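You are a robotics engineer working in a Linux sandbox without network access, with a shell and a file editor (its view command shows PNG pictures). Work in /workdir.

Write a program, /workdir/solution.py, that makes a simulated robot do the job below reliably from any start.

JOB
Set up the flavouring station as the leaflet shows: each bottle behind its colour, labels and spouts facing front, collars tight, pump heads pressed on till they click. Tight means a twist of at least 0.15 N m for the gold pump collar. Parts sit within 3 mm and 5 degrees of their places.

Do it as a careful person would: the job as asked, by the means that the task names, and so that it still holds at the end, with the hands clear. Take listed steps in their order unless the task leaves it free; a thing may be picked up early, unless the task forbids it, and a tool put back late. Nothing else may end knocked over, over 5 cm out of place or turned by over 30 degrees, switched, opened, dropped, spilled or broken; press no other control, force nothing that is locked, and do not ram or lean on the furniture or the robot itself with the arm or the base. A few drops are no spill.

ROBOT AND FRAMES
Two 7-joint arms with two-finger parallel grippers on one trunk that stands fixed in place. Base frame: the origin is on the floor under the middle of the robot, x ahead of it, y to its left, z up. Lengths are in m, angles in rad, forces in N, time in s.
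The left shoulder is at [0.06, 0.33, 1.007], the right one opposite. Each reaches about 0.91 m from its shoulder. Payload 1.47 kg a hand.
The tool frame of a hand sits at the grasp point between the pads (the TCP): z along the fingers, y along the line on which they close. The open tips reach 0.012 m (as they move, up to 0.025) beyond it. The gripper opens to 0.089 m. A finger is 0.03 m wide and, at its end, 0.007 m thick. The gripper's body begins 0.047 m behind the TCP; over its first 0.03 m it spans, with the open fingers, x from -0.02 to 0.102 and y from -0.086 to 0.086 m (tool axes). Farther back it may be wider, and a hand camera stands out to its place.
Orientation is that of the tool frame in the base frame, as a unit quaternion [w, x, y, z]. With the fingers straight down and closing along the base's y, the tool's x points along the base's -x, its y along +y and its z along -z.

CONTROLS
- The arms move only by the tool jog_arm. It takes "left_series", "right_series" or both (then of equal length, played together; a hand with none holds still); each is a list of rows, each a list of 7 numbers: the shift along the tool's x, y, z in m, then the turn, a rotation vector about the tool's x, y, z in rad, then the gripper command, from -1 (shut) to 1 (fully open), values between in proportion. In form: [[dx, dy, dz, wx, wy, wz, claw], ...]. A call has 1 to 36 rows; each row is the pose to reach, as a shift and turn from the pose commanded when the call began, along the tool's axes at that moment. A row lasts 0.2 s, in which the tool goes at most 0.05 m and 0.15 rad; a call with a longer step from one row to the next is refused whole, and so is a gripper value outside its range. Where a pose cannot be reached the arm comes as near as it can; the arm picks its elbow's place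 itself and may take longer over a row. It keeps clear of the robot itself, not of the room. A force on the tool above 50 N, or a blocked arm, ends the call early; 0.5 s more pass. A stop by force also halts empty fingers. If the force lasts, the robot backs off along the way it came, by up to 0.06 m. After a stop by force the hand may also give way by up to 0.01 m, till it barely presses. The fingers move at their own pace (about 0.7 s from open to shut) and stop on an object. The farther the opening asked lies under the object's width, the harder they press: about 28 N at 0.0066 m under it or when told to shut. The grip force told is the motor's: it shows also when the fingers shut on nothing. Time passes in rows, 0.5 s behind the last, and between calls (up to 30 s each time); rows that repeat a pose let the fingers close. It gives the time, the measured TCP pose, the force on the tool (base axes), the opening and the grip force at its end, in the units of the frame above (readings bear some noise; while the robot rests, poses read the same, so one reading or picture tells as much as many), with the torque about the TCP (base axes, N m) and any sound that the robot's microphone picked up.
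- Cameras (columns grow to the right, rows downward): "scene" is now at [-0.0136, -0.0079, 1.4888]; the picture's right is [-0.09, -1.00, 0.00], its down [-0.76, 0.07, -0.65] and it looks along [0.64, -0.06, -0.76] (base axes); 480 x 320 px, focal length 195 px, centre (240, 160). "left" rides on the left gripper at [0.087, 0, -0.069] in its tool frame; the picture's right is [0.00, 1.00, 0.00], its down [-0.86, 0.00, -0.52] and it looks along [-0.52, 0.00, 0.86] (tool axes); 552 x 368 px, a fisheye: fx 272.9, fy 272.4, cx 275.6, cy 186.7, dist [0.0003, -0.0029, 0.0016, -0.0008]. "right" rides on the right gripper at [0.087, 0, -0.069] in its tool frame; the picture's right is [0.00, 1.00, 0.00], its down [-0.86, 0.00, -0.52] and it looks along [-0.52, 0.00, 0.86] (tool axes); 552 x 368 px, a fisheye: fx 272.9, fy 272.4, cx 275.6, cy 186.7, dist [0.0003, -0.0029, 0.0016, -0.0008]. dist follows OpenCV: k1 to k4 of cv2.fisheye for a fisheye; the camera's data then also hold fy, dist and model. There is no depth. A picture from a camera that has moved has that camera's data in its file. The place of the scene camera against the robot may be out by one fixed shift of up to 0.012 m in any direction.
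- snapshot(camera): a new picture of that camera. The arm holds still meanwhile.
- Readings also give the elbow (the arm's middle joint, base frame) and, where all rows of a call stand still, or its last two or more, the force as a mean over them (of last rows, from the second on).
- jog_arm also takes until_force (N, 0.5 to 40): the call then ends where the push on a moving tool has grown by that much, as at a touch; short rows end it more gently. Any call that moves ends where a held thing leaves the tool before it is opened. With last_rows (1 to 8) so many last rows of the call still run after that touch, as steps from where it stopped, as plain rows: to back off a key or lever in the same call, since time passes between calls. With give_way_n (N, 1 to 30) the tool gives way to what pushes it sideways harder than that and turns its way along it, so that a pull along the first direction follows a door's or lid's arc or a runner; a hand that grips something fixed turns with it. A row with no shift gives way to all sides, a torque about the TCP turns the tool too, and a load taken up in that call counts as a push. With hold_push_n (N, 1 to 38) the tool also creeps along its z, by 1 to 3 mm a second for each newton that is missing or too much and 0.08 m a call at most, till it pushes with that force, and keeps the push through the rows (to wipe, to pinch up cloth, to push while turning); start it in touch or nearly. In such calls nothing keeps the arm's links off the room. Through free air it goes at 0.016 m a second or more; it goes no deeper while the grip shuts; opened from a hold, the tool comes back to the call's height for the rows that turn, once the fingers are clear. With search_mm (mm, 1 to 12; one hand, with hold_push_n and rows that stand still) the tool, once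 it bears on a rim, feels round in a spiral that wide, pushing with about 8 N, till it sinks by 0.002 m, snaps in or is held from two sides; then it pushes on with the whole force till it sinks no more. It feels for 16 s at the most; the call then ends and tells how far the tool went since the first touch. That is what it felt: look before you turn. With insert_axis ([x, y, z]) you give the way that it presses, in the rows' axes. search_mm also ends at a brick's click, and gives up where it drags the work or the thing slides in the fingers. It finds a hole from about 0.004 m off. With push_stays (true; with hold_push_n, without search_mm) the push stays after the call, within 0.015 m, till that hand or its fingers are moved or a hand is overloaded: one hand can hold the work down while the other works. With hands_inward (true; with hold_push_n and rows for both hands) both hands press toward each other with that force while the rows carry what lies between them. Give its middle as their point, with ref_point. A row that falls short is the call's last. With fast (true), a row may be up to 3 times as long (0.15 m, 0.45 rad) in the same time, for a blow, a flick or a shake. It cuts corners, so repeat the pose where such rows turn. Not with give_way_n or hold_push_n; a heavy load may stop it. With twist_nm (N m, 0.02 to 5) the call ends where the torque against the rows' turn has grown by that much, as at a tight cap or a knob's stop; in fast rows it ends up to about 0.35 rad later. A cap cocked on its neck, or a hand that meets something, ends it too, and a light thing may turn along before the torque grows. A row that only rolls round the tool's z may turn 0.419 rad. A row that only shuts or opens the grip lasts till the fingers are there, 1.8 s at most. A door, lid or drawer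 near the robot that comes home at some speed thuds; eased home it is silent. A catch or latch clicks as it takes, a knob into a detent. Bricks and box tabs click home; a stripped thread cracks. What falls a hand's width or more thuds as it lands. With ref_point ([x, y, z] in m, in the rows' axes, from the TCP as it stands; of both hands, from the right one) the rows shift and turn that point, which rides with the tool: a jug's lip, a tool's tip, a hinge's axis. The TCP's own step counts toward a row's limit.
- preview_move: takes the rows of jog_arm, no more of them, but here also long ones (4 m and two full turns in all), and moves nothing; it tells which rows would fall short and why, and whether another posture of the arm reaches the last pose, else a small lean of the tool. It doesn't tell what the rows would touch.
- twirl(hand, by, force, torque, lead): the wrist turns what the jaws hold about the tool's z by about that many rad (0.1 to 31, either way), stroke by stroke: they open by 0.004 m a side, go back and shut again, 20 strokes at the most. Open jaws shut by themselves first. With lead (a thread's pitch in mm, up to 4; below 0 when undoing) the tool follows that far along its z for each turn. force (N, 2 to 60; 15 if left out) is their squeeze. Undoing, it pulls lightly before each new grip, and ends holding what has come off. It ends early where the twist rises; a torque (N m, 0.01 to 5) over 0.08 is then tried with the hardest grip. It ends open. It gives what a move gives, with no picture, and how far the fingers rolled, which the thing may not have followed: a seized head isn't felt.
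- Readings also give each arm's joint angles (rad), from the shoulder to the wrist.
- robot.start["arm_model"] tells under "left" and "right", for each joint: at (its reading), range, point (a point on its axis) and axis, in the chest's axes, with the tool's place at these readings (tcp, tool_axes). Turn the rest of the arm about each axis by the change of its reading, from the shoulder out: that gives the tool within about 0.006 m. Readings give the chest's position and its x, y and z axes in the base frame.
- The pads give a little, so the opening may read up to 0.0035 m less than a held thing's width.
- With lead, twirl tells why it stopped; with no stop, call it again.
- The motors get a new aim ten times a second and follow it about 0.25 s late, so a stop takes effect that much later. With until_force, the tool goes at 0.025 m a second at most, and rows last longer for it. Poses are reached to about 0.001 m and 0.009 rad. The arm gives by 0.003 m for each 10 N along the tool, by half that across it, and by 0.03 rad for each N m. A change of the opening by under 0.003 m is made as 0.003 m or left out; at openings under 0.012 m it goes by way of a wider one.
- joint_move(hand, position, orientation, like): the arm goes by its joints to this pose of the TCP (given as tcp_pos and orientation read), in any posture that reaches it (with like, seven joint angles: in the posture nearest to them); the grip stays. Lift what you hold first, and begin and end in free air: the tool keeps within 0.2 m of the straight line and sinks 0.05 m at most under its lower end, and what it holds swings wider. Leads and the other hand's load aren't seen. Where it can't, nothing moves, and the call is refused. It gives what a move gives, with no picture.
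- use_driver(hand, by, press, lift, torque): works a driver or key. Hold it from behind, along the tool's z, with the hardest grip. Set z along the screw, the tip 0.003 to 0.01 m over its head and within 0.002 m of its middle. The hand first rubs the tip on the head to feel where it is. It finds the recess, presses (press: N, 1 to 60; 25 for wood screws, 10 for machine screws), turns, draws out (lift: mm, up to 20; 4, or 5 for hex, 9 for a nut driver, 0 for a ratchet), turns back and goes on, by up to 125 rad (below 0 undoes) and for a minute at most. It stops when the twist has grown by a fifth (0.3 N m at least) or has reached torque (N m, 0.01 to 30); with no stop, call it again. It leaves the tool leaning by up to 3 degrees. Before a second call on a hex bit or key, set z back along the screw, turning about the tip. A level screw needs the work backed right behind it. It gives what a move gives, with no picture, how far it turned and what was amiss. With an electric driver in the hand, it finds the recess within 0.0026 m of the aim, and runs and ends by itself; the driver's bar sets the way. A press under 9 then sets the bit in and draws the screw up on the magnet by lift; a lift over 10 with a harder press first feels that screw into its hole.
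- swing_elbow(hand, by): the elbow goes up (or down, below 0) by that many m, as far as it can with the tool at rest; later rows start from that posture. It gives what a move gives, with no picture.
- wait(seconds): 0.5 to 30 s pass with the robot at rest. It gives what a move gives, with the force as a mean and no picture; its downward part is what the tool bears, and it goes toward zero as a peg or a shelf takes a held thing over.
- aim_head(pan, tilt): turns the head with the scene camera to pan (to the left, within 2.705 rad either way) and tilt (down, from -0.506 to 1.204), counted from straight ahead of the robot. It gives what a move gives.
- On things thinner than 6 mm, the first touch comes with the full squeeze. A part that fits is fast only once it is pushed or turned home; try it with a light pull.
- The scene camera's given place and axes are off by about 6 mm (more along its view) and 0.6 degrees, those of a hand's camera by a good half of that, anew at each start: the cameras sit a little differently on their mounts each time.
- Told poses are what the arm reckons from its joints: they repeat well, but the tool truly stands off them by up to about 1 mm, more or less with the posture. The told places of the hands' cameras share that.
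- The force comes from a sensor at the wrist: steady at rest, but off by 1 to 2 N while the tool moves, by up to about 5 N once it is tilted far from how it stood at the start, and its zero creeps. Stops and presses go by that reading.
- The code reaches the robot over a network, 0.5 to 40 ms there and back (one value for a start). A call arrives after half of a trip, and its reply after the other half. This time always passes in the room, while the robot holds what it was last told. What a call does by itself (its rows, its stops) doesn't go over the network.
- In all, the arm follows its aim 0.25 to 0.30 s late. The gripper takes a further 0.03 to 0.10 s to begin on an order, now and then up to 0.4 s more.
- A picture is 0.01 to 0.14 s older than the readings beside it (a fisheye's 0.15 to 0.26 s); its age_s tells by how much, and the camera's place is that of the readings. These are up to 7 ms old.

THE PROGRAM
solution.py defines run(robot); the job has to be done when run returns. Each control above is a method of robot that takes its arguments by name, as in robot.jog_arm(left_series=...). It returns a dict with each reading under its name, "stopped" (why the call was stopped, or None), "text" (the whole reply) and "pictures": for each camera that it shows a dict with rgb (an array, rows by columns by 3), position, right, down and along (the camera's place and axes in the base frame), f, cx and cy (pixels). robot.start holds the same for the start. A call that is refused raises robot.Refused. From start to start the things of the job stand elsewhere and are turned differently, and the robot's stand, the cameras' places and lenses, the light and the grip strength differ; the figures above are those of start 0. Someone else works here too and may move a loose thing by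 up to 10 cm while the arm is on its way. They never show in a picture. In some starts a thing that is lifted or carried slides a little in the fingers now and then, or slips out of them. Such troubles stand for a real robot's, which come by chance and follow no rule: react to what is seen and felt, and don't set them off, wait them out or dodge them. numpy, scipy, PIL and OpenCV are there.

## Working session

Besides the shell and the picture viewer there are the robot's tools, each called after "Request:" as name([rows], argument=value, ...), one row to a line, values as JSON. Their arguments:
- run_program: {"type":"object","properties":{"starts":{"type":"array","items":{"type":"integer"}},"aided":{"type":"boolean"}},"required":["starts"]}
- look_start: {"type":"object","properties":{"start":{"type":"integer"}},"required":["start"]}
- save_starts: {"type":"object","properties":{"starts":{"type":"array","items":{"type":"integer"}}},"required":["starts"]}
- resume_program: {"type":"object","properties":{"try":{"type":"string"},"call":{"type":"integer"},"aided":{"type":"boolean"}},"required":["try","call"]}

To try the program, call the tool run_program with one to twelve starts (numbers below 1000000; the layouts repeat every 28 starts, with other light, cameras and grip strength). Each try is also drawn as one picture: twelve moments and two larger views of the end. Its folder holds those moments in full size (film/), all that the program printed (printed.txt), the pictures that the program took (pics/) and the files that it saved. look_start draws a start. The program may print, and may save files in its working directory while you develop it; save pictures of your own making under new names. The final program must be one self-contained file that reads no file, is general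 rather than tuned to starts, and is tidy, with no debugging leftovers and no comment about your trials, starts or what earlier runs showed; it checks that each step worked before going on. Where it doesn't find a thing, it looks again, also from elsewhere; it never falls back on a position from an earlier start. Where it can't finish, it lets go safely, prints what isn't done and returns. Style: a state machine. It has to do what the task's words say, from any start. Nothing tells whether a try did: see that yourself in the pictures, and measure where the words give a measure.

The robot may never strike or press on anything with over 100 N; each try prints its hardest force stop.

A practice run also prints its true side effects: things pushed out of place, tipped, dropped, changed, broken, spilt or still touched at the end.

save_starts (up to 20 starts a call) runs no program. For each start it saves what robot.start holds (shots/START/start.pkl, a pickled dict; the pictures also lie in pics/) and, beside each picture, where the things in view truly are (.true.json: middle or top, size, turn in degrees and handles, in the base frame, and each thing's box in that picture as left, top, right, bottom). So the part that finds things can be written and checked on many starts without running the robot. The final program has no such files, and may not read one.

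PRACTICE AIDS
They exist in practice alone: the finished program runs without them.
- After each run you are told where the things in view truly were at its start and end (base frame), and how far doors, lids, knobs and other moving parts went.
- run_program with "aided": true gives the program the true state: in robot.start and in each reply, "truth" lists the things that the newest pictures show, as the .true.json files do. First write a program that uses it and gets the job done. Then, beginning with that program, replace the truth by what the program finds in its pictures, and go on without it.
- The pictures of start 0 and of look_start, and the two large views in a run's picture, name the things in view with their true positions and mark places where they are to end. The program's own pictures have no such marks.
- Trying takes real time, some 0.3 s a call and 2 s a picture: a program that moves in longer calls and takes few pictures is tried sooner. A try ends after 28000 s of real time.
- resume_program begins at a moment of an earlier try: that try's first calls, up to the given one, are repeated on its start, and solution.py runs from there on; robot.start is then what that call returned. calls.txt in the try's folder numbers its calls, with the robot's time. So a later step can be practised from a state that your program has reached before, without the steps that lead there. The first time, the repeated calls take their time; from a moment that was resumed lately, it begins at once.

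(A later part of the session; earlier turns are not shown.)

Request:
run_program(starts=[0,3,5,7,10,14], aided=true)

```text
start 0: the program ran to its end; ended at 50 s after 36 calls; force stops 0; side effects: none; picture: runs/010_start0/film.png
truly, at the start (base frame, m): oak syrup stand middle [0.64, -0.095, 0.773], turned -90.0 degrees; square caramel bottle middle [0.617, 0.324, 0.816], turned -90.0 degrees; square mint bottle middle [0.617, 0.248, 0.816], turned -90.0 degrees; square cherry bottle middle [0.617, 0.172, 0.816], turned -90.0 degrees; square blueberry bottle middle [0.617, 0.096, 0.816], turned -90.0 degrees; dip tube pump middle [0.625, -0.295, 0.829], turned -90.0 degrees; dip tube pump middle [0.625, -0.365, 0.829], turned -90.0 degrees; dip tube pump middle [0.625, -0.435, 0.829], turned -90.0 degrees; dip tube pump middle [0.625, -0.505, 0.829], turned -90.0 degrees; black drip pan middle [0.555, -0.4, 0.762], turned -90.0 degrees; steel drip grate middle [0.477, -0.4, 0.773], turned -90.0 degrees; gold pump collar middle [0.545, 0.324, 0.764], turned -90.0 degrees; gold pump collar middle [0.545, 0.248, 0.764], turned -90.0 degrees; gold pump collar middle [0.545, 0.172, 0.764], turned -90.0 degrees; gold pump collar middle [0.545, 0.096, 0.764], turned -90.0 degrees; black pump head middle [0.478, 0.324, 0.765], turned -90.0 degrees
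truly, at the end (base frame, m): oak syrup stand middle [0.64, -0.095, 0.773], turned -90.0 degrees; square caramel bottle middle [0.617, 0.324, 0.816], turned -90.0 degrees; square mint bottle middle [0.617, 0.248, 0.816], turned -90.0 degrees; square cherry bottle middle [0.617, 0.172, 0.816], turned -90.0 degrees; square blueberry bottle middle [0.617, 0.096, 0.816], turned -90.0 degrees; dip tube pump middle [0.625, -0.295, 0.829], turned -90.0 degrees; dip tube pump middle [0.625, -0.365, 0.829], turned -90.0 degrees; dip tube pump middle [0.625, -0.435, 0.829], turned -90.0 degrees; black drip pan middle [0.555, -0.4, 0.762], turned -90.0 degrees; steel drip grate middle [0.477, -0.4, 0.773], turned -90.0 degrees; gold pump collar middle [0.545, 0.324, 0.764], turned -90.0 degrees; gold pump collar middle [0.545, 0.248, 0.764], turned -90.0 degrees; gold pump collar middle [0.545, 0.172, 0.764], turned -90.0 degrees; gold pump collar middle [0.545, 0.096, 0.764], turned -90.0 degrees; black pump head middle [0.478, 0.324, 0.765], turned -90.0 degrees; black pump head middle [0.478, 0.248, 0.765], turned -90.0 degrees
left [0.479 0.223 0.983] err [ 0.2 -0.1  0.5] [ 0.26  0.02 -0.11] [-0.059, -0.527, 0.379, 2.836, 0.075, 0.033, 0.183] None {}
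right [ 0.479 -0.413  0.983] err [-0.1 -0.4 -0.4] [ 0.12 -0.22  0.13] [0.222, -0.578, -0.482, 2.834, 0.154, 0.084, -0.529] None {}
right [ 0.4  -0.48  1.08] err [-0.6  0.2  0.4] [-0.05  0.04  0.22] [-0.136, -0.719, -0.297, 2.45, -0.035, 0.983, -0.391] None {}
left [ 0.564 -0.059  0.974] err [-0.1 -0.2 -0.2] [ 0.04  0.06 -0.12] [-1.693, -0.297, 2.332, 2.131, -0.08, 0.044, 0.387] None {}
left [ 0.594 -0.029  0.909] err [ 0.2 -0.3 -0.2] [-0.15 -0.05  0.04] [-1.653, -0.618, 2.072, 1.993, 1.874, 0.698, -1.77] None {}
left [ 0.599 -0.076  0.896] err [ 0.1 -0.1 -0. ] [ 0.11  0.04 -0.28] [-1.499, -0.918, 1.976, 1.785, 1.267, 0.555, -0.524] None {}
left [ 0.552 -0.111  0.876] err [-0.2 -0.2  0.2] [0.21 0.04 0.19] [-1.145, -1.623, 1.67, 1.789, 1.002, 0.565, 0.756] None {}
left [0.52  0.005 1.023] err [-0.2  0.5 -0.6] [-0.03 -0.17  0.11] [-1.007, -0.986, 1.386, 2.046, 0.913, 0.843, 0.098] None {}
left [0.541 0.185 0.897] err [-0.1  0.7  0.1] [ 0.23  0.1  -0.11] [-1.143, -0.979, 1.6, 2.512, 2.384, 0.515, -1.487] None {}
left [0.472 0.215 0.846] err [-0.1  0.2 -0. ] [ 0.14 -0.02 -0.07] [-1.072, -0.55, 1.67, 2.615, 1.738, 0.145, -0.955] None {}
left [0.4  0.48 1.08] err [-0.4  0.5  0. ] [0.11 0.18 0.02] [-1.044, -0.733, 0.367, 2.416, 0.581, 1.14, -0.897] None {}
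right [ 0.564 -0.131  0.974] err [-0.3  0.4  0.3] [-0.05  0.21 -0.25] [0.62, -0.072, -0.166, 2.475, 0.499, -0.051, -0.49] None {}
right [ 0.594 -0.161  0.909] err [ 0.1 -0.4  0.4] [ 0.06 -0.1  -0.08] [0.887, 0.204, -0.744, 2.227, 1.566, 0.688, -2.042] None {}
right [ 0.599 -0.114  0.896] err [ 0.4 -0.3  0.3] [0.07 0.08 0.1 ] [1.23, 0.318, -0.791, 2.201, 1.058, 0.19, -0.897] None {}
right [ 0.552 -0.079  0.876] err [-0.4 -0.5 -0.1] [-0.02  0.13  0.18] [0.909, 0.581, 0.0, 2.147, 1.351, -0.899, -0.471] None {}
right [ 0.52  -0.195  1.023] err [ 0.5 -0.6  0.1] [ 0.   -0.17  0.  ] [0.464, 0.026, 0.0, 1.881, 2.738, -0.714, -2.442] None {}
right [ 0.575 -0.374  0.951] err [-0.3 -0.6  0. ] [-0.2   0.06 -0.06] [-1.396, 0.668, 1.677, 2.114, 1.943, -0.621, -2.402] None {}
right [ 0.433 -0.4    0.856] err [-0.4  0.3  0.2] [ 0.14 -0.02 -0.07] [-2.162, 0.426, 2.211, 2.847, 1.314, -0.339, -1.421] None {}
right [ 0.523 -0.423  0.901] err [-0.2  0.2  0.1] [ 0.26 -0.09 -0.25] [-1.494, 0.421, 1.215, 2.07, 0.044, 1.009, -1.796] None {}

start 3: the program ran to its end; ended at 50 s after 36 calls; force stops 0; side effects: none; picture: runs/010_start3/film.png
truly, at the start (base frame, m): oak syrup stand middle [0.74, 0.055, 0.773], turned -90.0 degrees; square caramel bottle middle [0.717, 0.474, 0.816], turned -90.0 degrees; square mint bottle middle [0.717, 0.398, 0.816], turned -90.0 degrees; square cherry bottle middle [0.717, 0.322, 0.816], turned -90.0 degrees; square blueberry bottle middle [0.717, 0.246, 0.816], turned -90.0 degrees; dip tube pump middle [0.723, -0.191, 0.829], turned -91.0 degrees; dip tube pump middle [0.721, -0.261, 0.829], turned -91.0 degrees; dip tube pump middle [0.719, -0.331, 0.829], turned -91.0 degrees; dip tube pump middle [0.718, -0.401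, 0.829], turned -91.0 degrees; black drip pan middle [0.65, -0.295, 0.762], turned -91.0 degrees; steel drip grate middle [0.572, -0.293, 0.773], turned -91.0 degrees; gold pump collar middle [0.645, 0.474, 0.764], turned -90.0 degrees; gold pump collar middle [0.645, 0.398, 0.764], turned -90.0 degrees; gold pump collar middle [0.645, 0.322, 0.764], turned -90.0 degrees; gold pump collar middle [0.645, 0.246, 0.764], turned -90.0 degrees; black pump head middle [0.578, 0.474, 0.765], turned -90.0 degrees
truly, at the end (base frame, m): oak syrup stand middle [0.74, 0.055, 0.773], turned -90.0 degrees; square caramel bottle middle [0.717, 0.474, 0.816], turned -90.0 degrees; square mint bottle middle [0.717, 0.398, 0.816], turned -90.0 degrees; square cherry bottle middle [0.717, 0.322, 0.816], turned -90.0 degrees; square blueberry bottle middle [0.717, 0.246, 0.816], turned -90.0 degrees; dip tube pump middle [0.723, -0.191, 0.829], turned -91.0 degrees; dip tube pump middle [0.721, -0.261, 0.829], turned -91.0 degrees; dip tube pump middle [0.719, -0.331, 0.829], turned -91.0 degrees; black drip pan middle [0.65, -0.295, 0.762], turned -91.0 degrees; steel drip grate middle [0.572, -0.293, 0.773], turned -91.0 degrees; gold pump collar middle [0.645, 0.474, 0.764], turned -90.0 degrees; gold pump collar middle [0.645, 0.398, 0.764], turned -90.0 degrees; gold pump collar middle [0.645, 0.322, 0.764], turned -90.0 degrees; gold pump collar middle [0.645, 0.246, 0.764], turned -90.0 degrees; black pump head middle [0.578, 0.474, 0.765], turned -90.0 degrees; black pump head middle [0.578, 0.398, 0.765], turned -90.0 degrees
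left [0.579 0.373 0.983] err [0.1 0.2 0.3] [0.17 0.03 0.11] [0.522, -0.195, -0.545, 2.531, 0.508, -0.002, -0.653] None {}
right [ 0.579 -0.263  0.983] err [ 0.2 -0.1  0.2] [ 0.15 -0.07  0.02] [-0.115, -0.157, 0.246, 2.555, -0.01, -0.047, 0.068] None {}
right [ 0.4  -0.48  1.08] err [-0.4  0.1  0.2] [ 0.02  0.04 -0.11] [-0.141, -0.717, -0.291, 2.45, -0.03, 0.981, -0.391] None {}
left [0.664 0.091 0.974] err [-0.2 -0.1 -0.5] [0.03 0.11 0.26] [0.806, 0.278, -0.375, 2.035, 0.801, 0.089, -0.721] None {}
left [0.694 0.121 0.909] err [0.4 0.4 0.3] [-0.03 -0.06  0.36] [0.215, 0.45, 0.012, 1.833, 1.351, 0.548, -1.84] None {}
left [0.699 0.074 0.896] err [-0.1  0.4  0.3] [ 0.06 -0.06  0.19] [0.808, 0.555, -0.447, 1.799, 0.754, 0.283, -0.611] None {}
left [0.652 0.039 0.876] err [-0.3  0.6  0.1] [0.01 0.03 0.07] [1.656, 1.236, -1.162, 1.939, 1.08, 0.038, 0.302] None {}
left [0.62  0.155 1.023] err [-0.7  0.7  0.3] [ 0.07 -0.02  0.14] [1.81, 0.599, -1.62, 2.063, 0.738, 0.588, -0.147] None {}
left [0.641 0.335 0.897] err [-0.1  0.   0.1] [-0.02  0.22 -0.12] [0.932, 0.344, -0.949, 2.208, 2.302, 0.396, -2.203] None {}
left [0.572 0.365 0.846] err [0.2 0.  0.2] [ 0.   -0.02  0.  ] [0.84, 0.274, -0.766, 2.34, 1.669, 0.105, -1.485] None {}
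left [0.4  0.48 1.08] err [-0.5  0.   0.2] [ 0.27 -0.07 -0.17] [0.089, -0.78, -0.457, 2.449, -0.222, 0.998, -0.239] None {}
right [0.664 0.019 0.974] err [ 0.6 -0.4  0.7] [-0.12 -0.18 -0.19] [0.36, 0.396, 0.138, 1.852, -0.611, 0.133, 0.606] None {}
right [ 0.694 -0.011  0.909] err [-0.2 -0.1  0.2] [-0.06  0.25  0.07] [-0.452, 0.904, 0.983, 1.789, -0.606, 0.113, -0.326] None {}
right [0.699 0.036 0.896] err [0.1 0.4 0.5] [-0.18  0.02  0.14] [0.3, 0.668, 0.257, 1.576, -0.529, 0.34, 0.464] None {}
right [0.652 0.071 0.876] err [-0.4  0.1  0.6] [0.03 0.02 0.08] [1.274, 0.817, -0.71, 1.634, -1.056, 0.436, 1.969] None {}
right [ 0.62  -0.045  1.023] err [-0.5  0.3  0.4] [ 0.11 -0.17  0.03] [0.867, 0.178, -0.353, 1.888, -0.435, 0.59, 0.84] None {}
right [ 0.67  -0.269  0.951] err [-0.   0.  -0.1] [ 0.11  0.34 -0.3 ] [0.187, 0.182, -0.054, 2.183, 0.382, 0.091, -0.401] None {}
right [ 0.528 -0.293  0.856] err [ 0.2 -0.2  0.1] [0.  0.2 0. ] [0.801, 0.047, -0.564, 2.672, 0.609, -0.199, -0.389] None {}
right [ 0.618 -0.318  0.901] err [-0.1 -0.5 -0.5] [0.1 0.  0.1] [-0.62, 0.426, 0.559, 1.803, 0.26, 0.997, -1.73] None {}

start 5: the program ran to its end; ended at 51 s after 36 calls; force stops 0; side effects: none; picture: runs/010_start5/film.png
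truly, at the start (base frame, m): oak syrup stand middle [0.69, 0.105, 0.773], turned -90.0 degrees; square caramel bottle middle [0.667, 0.524, 0.816], turned -90.0 degrees; square mint bottle middle [0.667, 0.448, 0.816], turned -90.0 degrees; square cherry bottle middle [0.667, 0.372, 0.816], turned -90.0 degrees; square blueberry bottle middle [0.667, 0.296, 0.816], turned -90.0 degrees; dip tube pump middle [0.674, -0.097, 0.829], turned -90.0 degrees; dip tube pump middle [0.674, -0.167, 0.829], turned -90.0 degrees; dip tube pump middle [0.673, -0.237, 0.829], turned -90.0 degrees; dip tube pump middle [0.673, -0.307, 0.829], turned -90.0 degrees; black drip pan middle [0.604, -0.202, 0.762], turned -90.0 degrees; steel drip grate middle [0.526, -0.201, 0.773], turned -90.0 degrees; gold pump collar middle [0.595, 0.524, 0.764], turned -90.0 degrees; gold pump collar middle [0.595, 0.448, 0.764], turned -90.0 degrees; gold pump collar middle [0.595, 0.372, 0.764], turned -90.0 degrees; gold pump collar middle [0.595, 0.296, 0.764], turned -90.0 degrees; black pump head middle [0.528, 0.524, 0.765], turned -90.0 degrees
truly, at the end (base frame, m): oak syrup stand middle [0.69, 0.105, 0.773], turned -90.0 degrees; square caramel bottle middle [0.667, 0.524, 0.816], turned -90.0 degrees; square mint bottle middle [0.667, 0.448, 0.816], turned -90.0 degrees; square cherry bottle middle [0.667, 0.372, 0.816], turned -90.0 degrees; square blueberry bottle middle [0.667, 0.296, 0.816], turned -90.0 degrees; dip tube pump middle [0.674, -0.097, 0.829], turned -90.0 degrees; dip tube pump middle [0.674, -0.167, 0.829], turned -90.0 degrees; dip tube pump middle [0.673, -0.237, 0.829], turned -90.0 degrees; black drip pan middle [0.604, -0.202, 0.762], turned -90.0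 degrees; steel drip grate middle [0.526, -0.201, 0.773], turned -90.0 degrees; gold pump collar middle [0.595, 0.524, 0.764], turned -90.0 degrees; gold pump collar middle [0.595, 0.448, 0.764], turned -90.0 degrees; gold pump collar middle [0.595, 0.372, 0.764], turned -90.0 degrees; gold pump collar middle [0.595, 0.296, 0.764], turned -90.0 degrees; black pump head middle [0.528, 0.524, 0.765], turned -90.0 degrees; black pump head middle [0.528, 0.448, 0.765], turned -90.0 degrees
left [0.529 0.423 0.983] err [-0.2  0.1 -0.5] [-0.21  0.19 -0.17] [0.415, -0.386, -0.611, 2.662, 0.36, 0.054, -0.686] None {}
right [ 0.529 -0.213  0.983] err [-0.5  0.4 -0.1] [-0.06 -0.07 -0.06] [-0.236, -0.333, 0.504, 2.683, -0.045, -0.021, 0.269] None {}
right [ 0.4  -0.48  1.08] err [-0.3  0.3  0.1] [0.09 0.04 0.14] [-0.108, -0.723, -0.318, 2.449, -0.052, 0.983, -0.375] None {}
left [0.614 0.141 0.974] err [-0.3 -0.1 -0.3] [-0.    0.07 -0.02] [1.112, 0.094, -0.695, 2.248, 0.998, 0.066, -0.965] None {}
left [0.644 0.171 0.909] err [-0.  -0.1  0.1] [0.24 0.15 0.01] [0.754, 0.363, -0.691, 2.046, 1.541, 0.792, -1.981] None {}
left [0.649 0.124 0.896] err [0.4 0.2 0.2] [-0.15 -0.13  0.02] [1.11, 0.461, -0.777, 2.021, 1.141, 0.316, -0.974] None {}
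left [0.602 0.089 0.876] err [0.  0.2 0.1] [0.01 0.03 0.07] [1.632, 1.031, -1.07, 1.862, 2.489, -0.197, -1.262] None {}
left [0.57  0.205 1.023] err [0.3 0.3 0.4] [-0.03  0.09  0.11] [0.637, 0.183, -0.319, 1.679, 2.939, -0.719, -2.688] None {}
left [0.591 0.385 0.897] err [ 0.3 -0.1  0.3] [-0.   -0.14  0.04] [-1.468, 0.909, 1.531, 2.545, 0.688, -0.646, -1.431] None {}
left [0.522 0.415 0.846] err [ 0.1 -0.3  0.2] [-0.11 -0.02 -0.03] [-1.408, 0.389, 1.442, 2.519, 1.339, -0.333, -1.536] None {}
left [0.4  0.48 1.08] err [-0.7 -0.7  0.4] [ 0.31 -0.07  0.19] [-1.318, -0.829, 0.531, 2.398, 0.756, 1.26, -1.035] None {}
right [0.614 0.069 0.974] err [0.2 0.  0.1] [-0.16 -0.18 -0.09] [0.244, 0.38, 0.386, 1.854, -1.033, 0.258, 1.033] None {}
right [0.644 0.039 0.909] err [-0.2  0.3  0.7] [-0.17  0.02  0.01] [-0.368, 0.834, 0.925, 1.848, -0.988, 0.04, 0.143] None {}
right [0.649 0.086 0.896] err [-0.6 -0.2 -0. ] [ 0.13  0.09 -0.11] [0.229, 0.663, 0.466, 1.616, -0.888, 0.422, 0.82] None {}
right [0.602 0.121 0.876] err [-0.3 -0.6  0.2] [ 0.05  0.02 -0.17] [0.84, 0.702, 0.072, 1.581, -1.468, 0.904, 2.1] None {}
right [0.57  0.005 1.023] err [-0.2 -0.3  0.1] [ 0.22 -0.02  0.07] [0.436, 0.138, 0.246, 1.906, -0.639, 0.7, 1.086] None {}
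right [ 0.624 -0.176  0.951] err [-0.3 -0.3  0. ] [-0.3  -0.06 -0.1 ] [0.131, 0.101, 0.086, 2.279, -0.536, 0.072, 0.559] None {}
right [ 0.482 -0.201  0.856] err [-0.3 -0.3  0. ] [-0.29 -0.02  0.15] [0.232, -0.056, -0.047, 2.594, -1.567, 0.11, 1.714] None {}
right [ 0.572 -0.225  0.901] err [0.3 0.1 0.1] [ 0.02 -0.04 -0.07] [1.95, -1.065, -1.6, 2.0, -0.777, 1.035, -0.864] None {}

start 7: the program ran to its end; ended at 48 s after 36 calls; force stops 0; side effects: none; picture: runs/010_start7/film.png
truly, at the start (base frame, m): oak syrup stand middle [0.74, 0.005, 0.773], turned -90.0 degrees; square caramel bottle middle [0.714, 0.423, 0.816], turned -92.0 degrees; square mint bottle middle [0.712, 0.347, 0.816], turned -92.0 degrees; square cherry bottle middle [0.709, 0.272, 0.816], turned -92.0 degrees; square blueberry bottle middle [0.706, 0.196, 0.816], turned -92.0 degrees; dip tube pump middle [0.725, -0.195, 0.829], turned -90.0 degrees; dip tube pump middle [0.725, -0.265, 0.829], turned -90.0 degrees; dip tube pump middle [0.725, -0.335, 0.829], turned -90.0 degrees; dip tube pump middle [0.725, -0.405, 0.829], turned -90.0 degrees; black drip pan middle [0.655, -0.3, 0.762], turned -90.0 degrees; steel drip grate middle [0.538, -0.224, 0.768], turned 85.0 degrees; gold pump collar middle [0.642, 0.426, 0.764], turned -92.0 degrees; gold pump collar middle [0.64, 0.35, 0.764], turned -92.0 degrees; gold pump collar middle [0.637, 0.274, 0.764], turned -92.0 degrees; gold pump collar middle [0.634, 0.198, 0.764], turned -92.0 degrees; black pump head middle [0.575, 0.428, 0.765], turned -92.0 degrees
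truly, at the end (base frame, m): oak syrup stand middle [0.74, 0.005, 0.773], turned -90.0 degrees; square caramel bottle middle [0.714, 0.423, 0.816], turned -92.0 degrees; square mint bottle middle [0.712, 0.347, 0.816], turned -92.0 degrees; square cherry bottle middle [0.709, 0.272, 0.816], turned -92.0 degrees; square blueberry bottle middle [0.706, 0.196, 0.816], turned -92.0 degrees; dip tube pump middle [0.725, -0.195, 0.829], turned -90.0 degrees; dip tube pump middle [0.725, -0.265, 0.829], turned -90.0 degrees; dip tube pump middle [0.725, -0.335, 0.829], turned -90.0 degrees; black drip pan middle [0.655, -0.3, 0.762], turned -90.0 degrees; steel drip grate middle [0.538, -0.224, 0.768], turned 85.0 degrees; gold pump collar middle [0.642, 0.426, 0.764], turned -92.0 degrees; gold pump collar middle [0.64, 0.35, 0.764], turned -92.0 degrees; gold pump collar middle [0.637, 0.274, 0.764], turned -92.0 degrees; gold pump collar middle [0.634, 0.198, 0.764], turned -92.0 degrees; black pump head middle [0.575, 0.428, 0.765], turned -92.0 degrees; black pump head middle [0.572, 0.352, 0.765], turned -92.0 degrees
left [0.579 0.323 0.983] err [ 0.1 -0.4 -0.2] [-0.05  0.29 -0.24] [0.297, -0.173, -0.237, 2.555, 0.328, -0.028, -0.375] None {}
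right [ 0.579 -0.313  0.983] err [-0.3  0.1 -0.3] [-0.11  0.03  0.04] [0.244, -0.169, -0.175, 2.564, 0.239, -0.044, -0.272] None {}
right [ 0.4  -0.48  1.08] err [-0.6 -0.2 -0.2] [-0.14 -0.18  0.09] [-0.14, -0.721, -0.295, 2.456, -0.031, 0.976, -0.394] None {}
left [0.664 0.041 0.974] err [-0.1 -0.3  0.4] [-0.01  0.22  0.1 ] [0.449, 0.302, -0.007, 2.014, -0.051, 0.044, 0.058] None {}
left [0.694 0.071 0.909] err [0.4 0.1 0.3] [-0.1   0.04  0.02] [-0.565, 0.805, 1.011, 1.908, -0.075, 0.098, -0.836] None {}
left [0.699 0.024 0.896] err [-0.1  0.3 -0.2] [ 0.02 -0.06 -0.06] [0.431, 0.557, 0.014, 1.756, -0.044, 0.22, 0.044] None {}
left [ 0.652 -0.011  0.876] err [-0.3 -0.1  0.3] [-0.05  0.02  0.17] [1.625, 1.136, -1.168, 1.911, 0.169, 0.061, 1.112] None {}
left [0.62  0.105 1.023] err [-0.5  0.4 -0.1] [-0.07 -0.06 -0.14] [1.625, 0.208, -1.246, 2.032, -0.105, 0.482, 0.518] None {}
left [0.633 0.285 0.897] err [-0.4  0.2 -0.2] [-0.   -0.14  0.04] [0.466, 0.365, -0.567, 2.443, -0.513, -0.668, 0.438] None {}
left [0.572 0.315 0.846] err [-0.3 -0.2  0.2] [ 0.18 -0.17 -0.18] [0.382, 0.188, -0.473, 2.527, -0.6, -0.208, 0.569] None {}
left [0.4  0.48 1.08] err [-0.1 -0.6  0.3] [-0.09  0.04 -0.14] [-0.805, -0.691, 0.201, 2.429, 0.435, 1.068, -0.777] None {}
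right [ 0.664 -0.031  0.974] err [-0.4  0.4 -0.4] [0.21 0.11 0.1 ] [0.354, 0.319, 0.084, 1.991, -0.276, 0.047, 0.257] None {}
right [ 0.694 -0.061  0.909] err [-0.2  0.4  0.4] [-0.   -0.18  0.15] [-0.576, 0.857, 1.028, 1.887, -0.339, 0.101, -0.62] None {}
right [ 0.699 -0.014  0.896] err [-0.2 -0.2 -0. ] [-0.07 -0.18 -0.09] [0.339, 0.574, 0.124, 1.728, -0.271, 0.236, 0.23] None {}
right [0.652 0.021 0.876] err [-0.2 -0.   0.1] [ 0.07 -0.24 -0.02] [1.585, 1.068, -1.152, 1.88, -0.234, 0.087, 1.442] None {}
right [ 0.62  -0.095  1.023] err [-0.6  0.   0.1] [ 0.18 -0.17  0.18] [1.344, 0.141, -0.929, 2.005, -0.286, 0.506, 0.663] None {}
right [ 0.675 -0.274  0.951] err [ 0.3 -0.4 -0.1] [0.12 0.08 0.06] [0.476, 0.213, -0.344, 2.14, 0.654, 0.127, -0.63] None {}
right [ 0.494 -0.224  0.851] err [-0.3 -0.4  0.1] [-0.03 -0.06  0.11] [1.939, 0.18, -1.501, 2.752, 0.508, -0.197, -0.038] None {}
right [ 0.623 -0.323  0.901] err [-0.   0.3  0. ] [0.08 0.02 0.03] [2.176, -0.62, -2.143, 1.78, -0.086, 0.986, -1.504] None {}

start 10: the program ran to its end; ended at 47 s after 36 calls; force stops 0; side effects: none; picture: runs/010_start10/film.png
truly, at the start (base frame, m): oak syrup stand middle [0.74, 0.105, 0.773], turned -90.0 degrees; square caramel bottle middle [0.707, 0.548, 0.816], turned -90.0 degrees; square mint bottle middle [0.707, 0.472, 0.816], turned -90.0 degrees; square cherry bottle middle [0.707, 0.396, 0.816], turned -90.0 degrees; square blueberry bottle middle [0.708, 0.32, 0.816], turned -90.0 degrees; dip tube pump middle [0.725, -0.095, 0.829], turned -90.0 degrees; dip tube pump middle [0.725, -0.165, 0.829], turned -90.0 degrees; dip tube pump middle [0.725, -0.235, 0.829], turned -90.0 degrees; dip tube pump middle [0.725, -0.305, 0.829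], turned -90.0 degrees; black drip pan middle [0.655, -0.2, 0.762], turned -90.0 degrees; steel drip grate middle [0.566, -0.041, 0.774], turned -104.0 degrees; gold pump collar middle [0.635, 0.547, 0.764], turned -90.0 degrees; gold pump collar middle [0.635, 0.471, 0.764], turned -90.0 degrees; gold pump collar middle [0.635, 0.395, 0.764], turned -90.0 degrees; gold pump collar middle [0.636, 0.319, 0.764], turned -90.0 degrees; black pump head middle [0.567, 0.547, 0.765], turned -90.0 degrees
truly, at the end (base frame, m): oak syrup stand middle [0.74, 0.105, 0.773], turned -90.0 degrees; square caramel bottle middle [0.707, 0.548, 0.816], turned -90.0 degrees; square mint bottle middle [0.707, 0.472, 0.816], turned -90.0 degrees; square cherry bottle middle [0.707, 0.396, 0.816], turned -90.0 degrees; square blueberry bottle middle [0.708, 0.32, 0.816], turned -90.0 degrees; dip tube pump middle [0.725, -0.095, 0.829], turned -90.0 degrees; dip tube pump middle [0.725, -0.165, 0.829], turned -90.0 degrees; dip tube pump middle [0.725, -0.235, 0.829], turned -90.0 degrees; black drip pan middle [0.655, -0.2, 0.762], turned -90.0 degrees; steel drip grate middle [0.566, -0.041, 0.774], turned -104.0 degrees; gold pump collar middle [0.635, 0.547, 0.764], turned -90.0 degrees; gold pump collar middle [0.635, 0.471, 0.764], turned -90.0 degrees; gold pump collar middle [0.635, 0.395, 0.764], turned -90.0 degrees; gold pump collar middle [0.636, 0.319, 0.764], turned -90.0 degrees; black pump head middle [0.567, 0.547, 0.765], turned -90.0 degrees; black pump head middle [0.568, 0.471, 0.765], turned -90.0 degrees
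left [0.579 0.423 0.983] err [ 0.6  0.2 -0.2] [0.02 0.03 0.17] [0.625, -0.195, -0.745, 2.471, 0.691, 0.065, -0.922] None {}
right [ 0.579 -0.213  0.983] err [-0.4  0.3 -0.1] [-0.26  0.17  0.1 ] [-0.471, -0.162, 0.656, 2.508, -0.326, -0.014, 0.457] None {}
right [ 0.4  -0.48  1.08] err [-0.6 -0.1  0.1] [ 0.16  0.18 -0.2 ] [-0.113, -0.721, -0.314, 2.449, -0.049, 0.984, -0.374] None {}
left [0.664 0.141 0.974] err [-0.   0.3 -0.2] [-0.11  0.09 -0.06] [0.899, 0.25, -0.555, 2.056, 1.075, 0.169, -1.033] None {}
left [0.694 0.171 0.909] err [0.1 0.  0.5] [ 0.17  0.02 -0.01] [0.51, 0.469, -0.464, 1.852, 1.471, 0.785, -1.911] None {}
left [0.699 0.124 0.896] err [-0.2  0.2  0.4] [ 0.02 -0.06 -0.06] [0.906, 0.56, -0.641, 1.836, 1.038, 0.368, -0.894] None {}
left [0.652 0.089 0.876] err [0.  0.1 0. ] [ 0.04 -0.13 -0.18] [0.829, 0.73, -0.11, 1.841, 1.351, -0.73, -0.632] None {}
left [0.62  0.205 1.023] err [-0.3 -0.3  0.5] [ 0.18 -0.17 -0.18] [0.026, 0.36, 0.422, 1.473, 2.63, -0.81, -2.506] None {}
left [0.631 0.409 0.897] err [-0.   0.1  0.1] [ 0.05 -0.14 -0.06] [-0.913, 0.297, 0.799, 2.143, 2.306, 0.173, -2.669] None {}
left [0.572 0.415 0.846] err [-0.3  0.1  0.2] [-0.25 -0.17  0.04] [-0.773, 0.354, 0.747, 2.098, 2.353, -0.223, -2.548] None {}
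left [0.4  0.48 1.08] err [ 0.1  0.2 -0.1] [-0.02  0.04  0.11] [-1.983, 0.756, 2.178, 1.958, 2.412, -1.243, -2.833] None {}
right [0.664 0.069 0.974] err [-0.1  0.2 -0.3] [-0.04 -0.05 -0.14] [0.377, 0.485, 0.211, 1.707, -0.771, 0.234, 0.78] None {}
right [0.694 0.039 0.909] err [0.1 0.3 0.5] [-0.12 -0.07 -0.01] [-0.3, 0.929, 0.918, 1.681, -0.723, 0.12, -0.159] None {}
right [0.699 0.086 0.896] err [-0.1 -0.6  0.4] [ 0.25 -0.11  0.01] [0.335, 0.766, 0.323, 1.421, -0.653, 0.431, 0.588] None {}
right [0.652 0.121 0.876] err [ 0.1 -0.1 -0.3] [ 0.07 -0.24 -0.02] [1.058, 0.834, -0.349, 1.428, -1.185, 0.672, 1.962] None {}
right [0.62  0.005 1.023] err [-0.4  0.   0.1] [ 0.11 -0.02  0.03] [0.665, 0.262, -0.052, 1.751, -0.529, 0.681, 0.956] None {}
right [ 0.675 -0.174  0.951] err [ 0.1 -0.2 -0.2] [-0.17  0.06 -0.16] [0.239, 0.243, -0.014, 2.105, -0.314, 0.103, 0.353] None {}
right [ 0.522 -0.041  0.857] err [-0.4 -0.3  0.1] [-0.14  0.09  0.07] [1.005, 0.234, -0.442, 2.272, -1.028, 0.271, 1.55] None {}
right [ 0.623 -0.223  0.901] err [-0.1 -0.2  0.1] [-0.08 -0.1  -0.17] [-0.794, 0.581, 0.986, 1.834, -0.061, 0.874, -1.356] None {}

start 14: the program ran to its end; ended at 47 s after 36 calls; force stops 0; side effects: none; picture: runs/010_start14/film.png
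truly, at the start (base frame, m): oak syrup stand middle [0.64, 0.005, 0.773], turned -90.0 degrees; square caramel bottle middle [0.617, 0.424, 0.816], turned -90.0 degrees; square mint bottle middle [0.617, 0.348, 0.816], turned -90.0 degrees; square cherry bottle middle [0.617, 0.272, 0.816], turned -90.0 degrees; square blueberry bottle middle [0.617, 0.196, 0.816], turned -90.0 degrees; dip tube pump middle [0.617, -0.2, 0.829], turned -88.0 degrees; dip tube pump middle [0.619, -0.27, 0.829], turned -88.0 degrees; dip tube pump middle [0.621, -0.34, 0.829], turned -88.0 degrees; dip tube pump middle [0.624, -0.41, 0.829], turned -88.0 degrees; black drip pan middle [0.55, -0.307, 0.762], turned -88.0 degrees; steel drip grate middle [0.448, -0.234, 0.773], turned 85.0 degrees; gold pump collar middle [0.545, 0.424, 0.764], turned -90.0 degrees; gold pump collar middle [0.545, 0.348, 0.764], turned -90.0 degrees; gold pump collar middle [0.545, 0.272, 0.764], turned -90.0 degrees; gold pump collar middle [0.545, 0.196, 0.764], turned -90.0 degrees; black pump head middle [0.478, 0.424, 0.765], turned -90.0 degrees
truly, at the end (base frame, m): oak syrup stand middle [0.64, 0.005, 0.773], turned -90.0 degrees; square caramel bottle middle [0.617, 0.424, 0.816], turned -90.0 degrees; square mint bottle middle [0.617, 0.348, 0.816], turned -90.0 degrees; square cherry bottle middle [0.617, 0.272, 0.816], turned -90.0 degrees; square blueberry bottle middle [0.617, 0.196, 0.816], turned -90.0 degrees; dip tube pump middle [0.617, -0.2, 0.829], turned -88.0 degrees; dip tube pump middle [0.619, -0.27, 0.829], turned -88.0 degrees; dip tube pump middle [0.621, -0.34, 0.829], turned -88.0 degrees; black drip pan middle [0.55, -0.307, 0.762], turned -88.0 degrees; steel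 drip grate middle [0.448, -0.234, 0.773], turned 85.0 degrees; gold pump collar middle [0.545, 0.424, 0.764], turned -90.0 degrees; gold pump collar middle [0.545, 0.348, 0.764], turned -90.0 degrees; gold pump collar middle [0.545, 0.272, 0.764], turned -90.0 degrees; gold pump collar middle [0.545, 0.196, 0.764], turned -90.0 degrees; black pump head middle [0.478, 0.424, 0.765], turned -90.0 degrees; black pump head middle [0.478, 0.348, 0.765], turned -90.0 degrees
left [0.479 0.323 0.983] err [ 0.1 -0.1 -0.3] [0.07 0.18 0.06] [0.105, -0.56, -0.082, 2.883, 0.129, 0.037, -0.195] None {}
right [ 0.479 -0.313  0.983] err [-0.   0.5  0.2] [ 0.08  0.19 -0.13] [0.093, -0.56, -0.037, 2.883, 0.129, 0.035, -0.157] None {}
right [ 0.4  -0.48  1.08] err [-0.7 -0.3 -0.2] [ 0.11 -0.18  0.02] [-0.134, -0.721, -0.3, 2.454, -0.031, 0.977, -0.393] None {}
left [0.564 0.041 0.974] err [-0.1 -0.  -0.2] [-0.07 -0.03  0.1 ] [-1.593, -0.091, 2.098, 2.36, -0.14, -0.047, 0.246] None {}
left [0.594 0.071 0.909] err [-0.1 -0.3 -0.4] [ 0.08  0.07 -0.06] [-1.784, -0.421, 2.07, 2.149, 1.765, 0.73, -1.939] None {}
left [0.599 0.024 0.896] err [-0.4  0.2  0.2] [-0.12 -0.17 -0.11] [-1.536, -0.681, 2.011, 2.023, 1.311, 0.424, -0.808] None {}
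left [ 0.552 -0.011  0.876] err [0.1 0.2 0.4] [0.16 0.14 0.04] [-1.087, -1.449, 1.801, 2.101, 1.145, 0.297, 0.489] None {}
left [0.52  0.105 1.023] err [-0.1  0.6 -0.2] [-0.07 -0.02 -0.14] [-0.895, -0.846, 1.241, 2.276, 0.873, 0.714, -0.087] None {}
left [0.541 0.285 0.897] err [-0.1  0.3 -0.4] [-0.04  0.02  0.15] [-0.194, 0.117, 0.19, 2.8, -0.202, -0.731, 0.031] None {}
left [0.472 0.315 0.846] err [-0.3 -0.6 -0. ] [-0.29  0.09  0.15] [-0.182, -0.099, 0.251, 2.908, 0.066, -0.278, 0.012] None {}
left [0.4  0.48 1.08] err [-0.3  0.5 -0.2] [-0.2  -0.18 -0.16] [0.08, -0.775, -0.456, 2.447, -0.206, 0.997, -0.251] None {}
right [ 0.564 -0.031  0.974] err [-0.1  0.1 -0.1] [ 0.07 -0.03 -0.1 ] [-0.152, 0.093, 0.599, 2.25, -0.979, 0.052, 0.948] None {}
right [ 0.594 -0.061  0.909] err [ 0.1 -0.   0.5] [ 0.04 -0.04  0.22] [-0.831, 0.808, 1.155, 2.166, -1.176, 0.017, 0.161] None {}
right [ 0.599 -0.014  0.896] err [ 0.6 -0.7  0.3] [-0.07 -0.18 -0.09] [-0.213, 0.449, 0.738, 2.023, -1.1, 0.298, 0.937] None {}
right [0.552 0.021 0.876] err [ 0.2 -0.   0.1] [0.14 0.11 0.13] [0.36, 0.454, 0.538, 2.049, -1.738, 1.002, 2.288] None {}
right [ 0.52  -0.095  1.023] err [-0.2 -0.1 -0. ] [0.04 0.09 0.25] [0.136, -0.211, 0.393, 2.3, -0.431, 0.545, 0.853] None {}
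right [ 0.57  -0.281  0.951] err [-0.3 -0.2 -0.6] [-0.07  0.21 -0.13] [0.494, -0.133, -0.386, 2.562, 0.148, 0.009, -0.227] None {}
right [ 0.404 -0.234  0.856] err [ 0.1 -0.4 -0.2] [-0.04  0.09 -0.25] [-0.223, -0.431, 0.648, 3.07, -0.012, -0.136, 0.466] None {}
right [ 0.518 -0.33   0.901] err [-0.  -0.1  0.1] [-0.15 -0.01 -0.15] [1.559, -0.731, -1.595, 2.196, -0.372, 0.937, -1.311] None {}
```

```bash
cd /workdir; ls runs; cat runs/*_start3/printed.txt | cut -c1-200
```

```text
002_start1
004_start0
005_start0
006_start0
007_start0
008_start0
009_start0
010_start0
010_start10
010_start14
010_start3
010_start5
010_start7
left [0.579 0.373 0.983] err [0.1 0.2 0.3] [0.17 0.03 0.11] [0.522, -0.195, -0.545, 2.531, 0.508, -0.002, -0.653] None {}
right [ 0.579 -0.263  0.983] err [ 0.2 -0.1  0.2] [ 0.15 -0.07  0.02] [-0.115, -0.157, 0.246, 2.555, -0.01, -0.047, 0.068] None {}
right [ 0.4  -0.48  1.08] err [-0.4  0.1  0.2] [ 0.02  0.04 -0.11] [-0.141, -0.717, -0.291, 2.45, -0.03, 0.981, -0.391] None {}
left [0.664 0.091 0.974] err [-0.2 -0.1 -0.5] [0.03 0.11 0.26] [0.806, 0.278, -0.375, 2.035, 0.801, 0.089, -0.721] None {}
left [0.694 0.121 0.909] err [0.4 0.4 0.3] [-0.03 -0.06  0.36] [0.215, 0.45, 0.012, 1.833, 1.351, 0.548, -1.84] None {}
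left [0.699 0.074 0.896] err [-0.1  0.4  0.3] [ 0.06 -0.06  0.19] [0.808, 0.555, -0.447, 1.799, 0.754, 0.283, -0.611] None {}
left [0.652 0.039 0.876] err [-0.3  0.6  0.1] [0.01 0.03 0.07] [1.656, 1.236, -1.162, 1.939, 1.08, 0.038, 0.302] None {}
left [0.62  0.155 1.023] err [-0.7  0.7  0.3] [ 0.07 -0.02  0.14] [1.81, 0.599, -1.62, 2.063, 0.738, 0.588, -0.147] None {}
left [0.641 0.335 0.897] err [-0.1  0.   0.1] [-0.02  0.22 -0.12] [0.932, 0.344, -0.949, 2.208, 2.302, 0.396, -2.203] None {}
left [0.572 0.365 0.846] err [0.2 0.  0.2] [ 0.   -0.02  0.  ] [0.84, 0.274, -0.766, 2.34, 1.669, 0.105, -1.485] None {}
left [0.4  0.48 1.08] err [-0.5  0.   0.2] [ 0.27 -0.07 -0.17] [0.089, -0.78, -0.457, 2.449, -0.222, 0.998, -0.239] None {}
right [0.664 0.019 0.974] err [ 0.6 -0.4  0.7] [-0.12 -0.18 -0.19] [0.36, 0.396, 0.138, 1.852, -0.611, 0.133, 0.606] None {}
right [ 0.694 -0.011  0.909] err [-0.2 -0.1  0.2] [-0.06  0.25  0.07] [-0.452, 0.904, 0.983, 1.789, -0.606, 0.113, -0.326] None {}
right [0.699 0.036 0.896] err [0.1 0.4 0.5] [-0.18  0.02  0.14] [0.3, 0.668, 0.257, 1.576, -0.529, 0.34, 0.464] None {}
right [0.652 0.071 0.876] err [-0.4  0.1  0.6] [0.03 0.02 0.08] [1.274, 0.817, -0.71, 1.634, -1.056, 0.436, 1.969] None {}
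right [ 0.62  -0.045  1.023] err [-0.5  0.3  0.4] [ 0.11 -0.17  0.03] [0.867, 0.178, -0.353, 1.888, -0.435, 0.59, 0.84] None {}
right [ 0.67  -0.269  0.951] err [-0.   0.  -0.1] [ 0.11  0.34 -0.3 ] [0.187, 0.182, -0.054, 2.183, 0.382, 0.091, -0.401] None {}
right [ 0.528 -0.293  0.856] err [ 0.2 -0.2  0.1] [0.  0.2 0. ] [0.801, 0.047, -0.564, 2.672, 0.609, -0.199, -0.389] None {}
right [ 0.618 -0.318  0.901] err [-0.1 -0.5 -0.5] [0.1 0.  0.1] [-0.62, 0.426, 0.559, 1.803, 0.26, 0.997, -1.73] None {}
```

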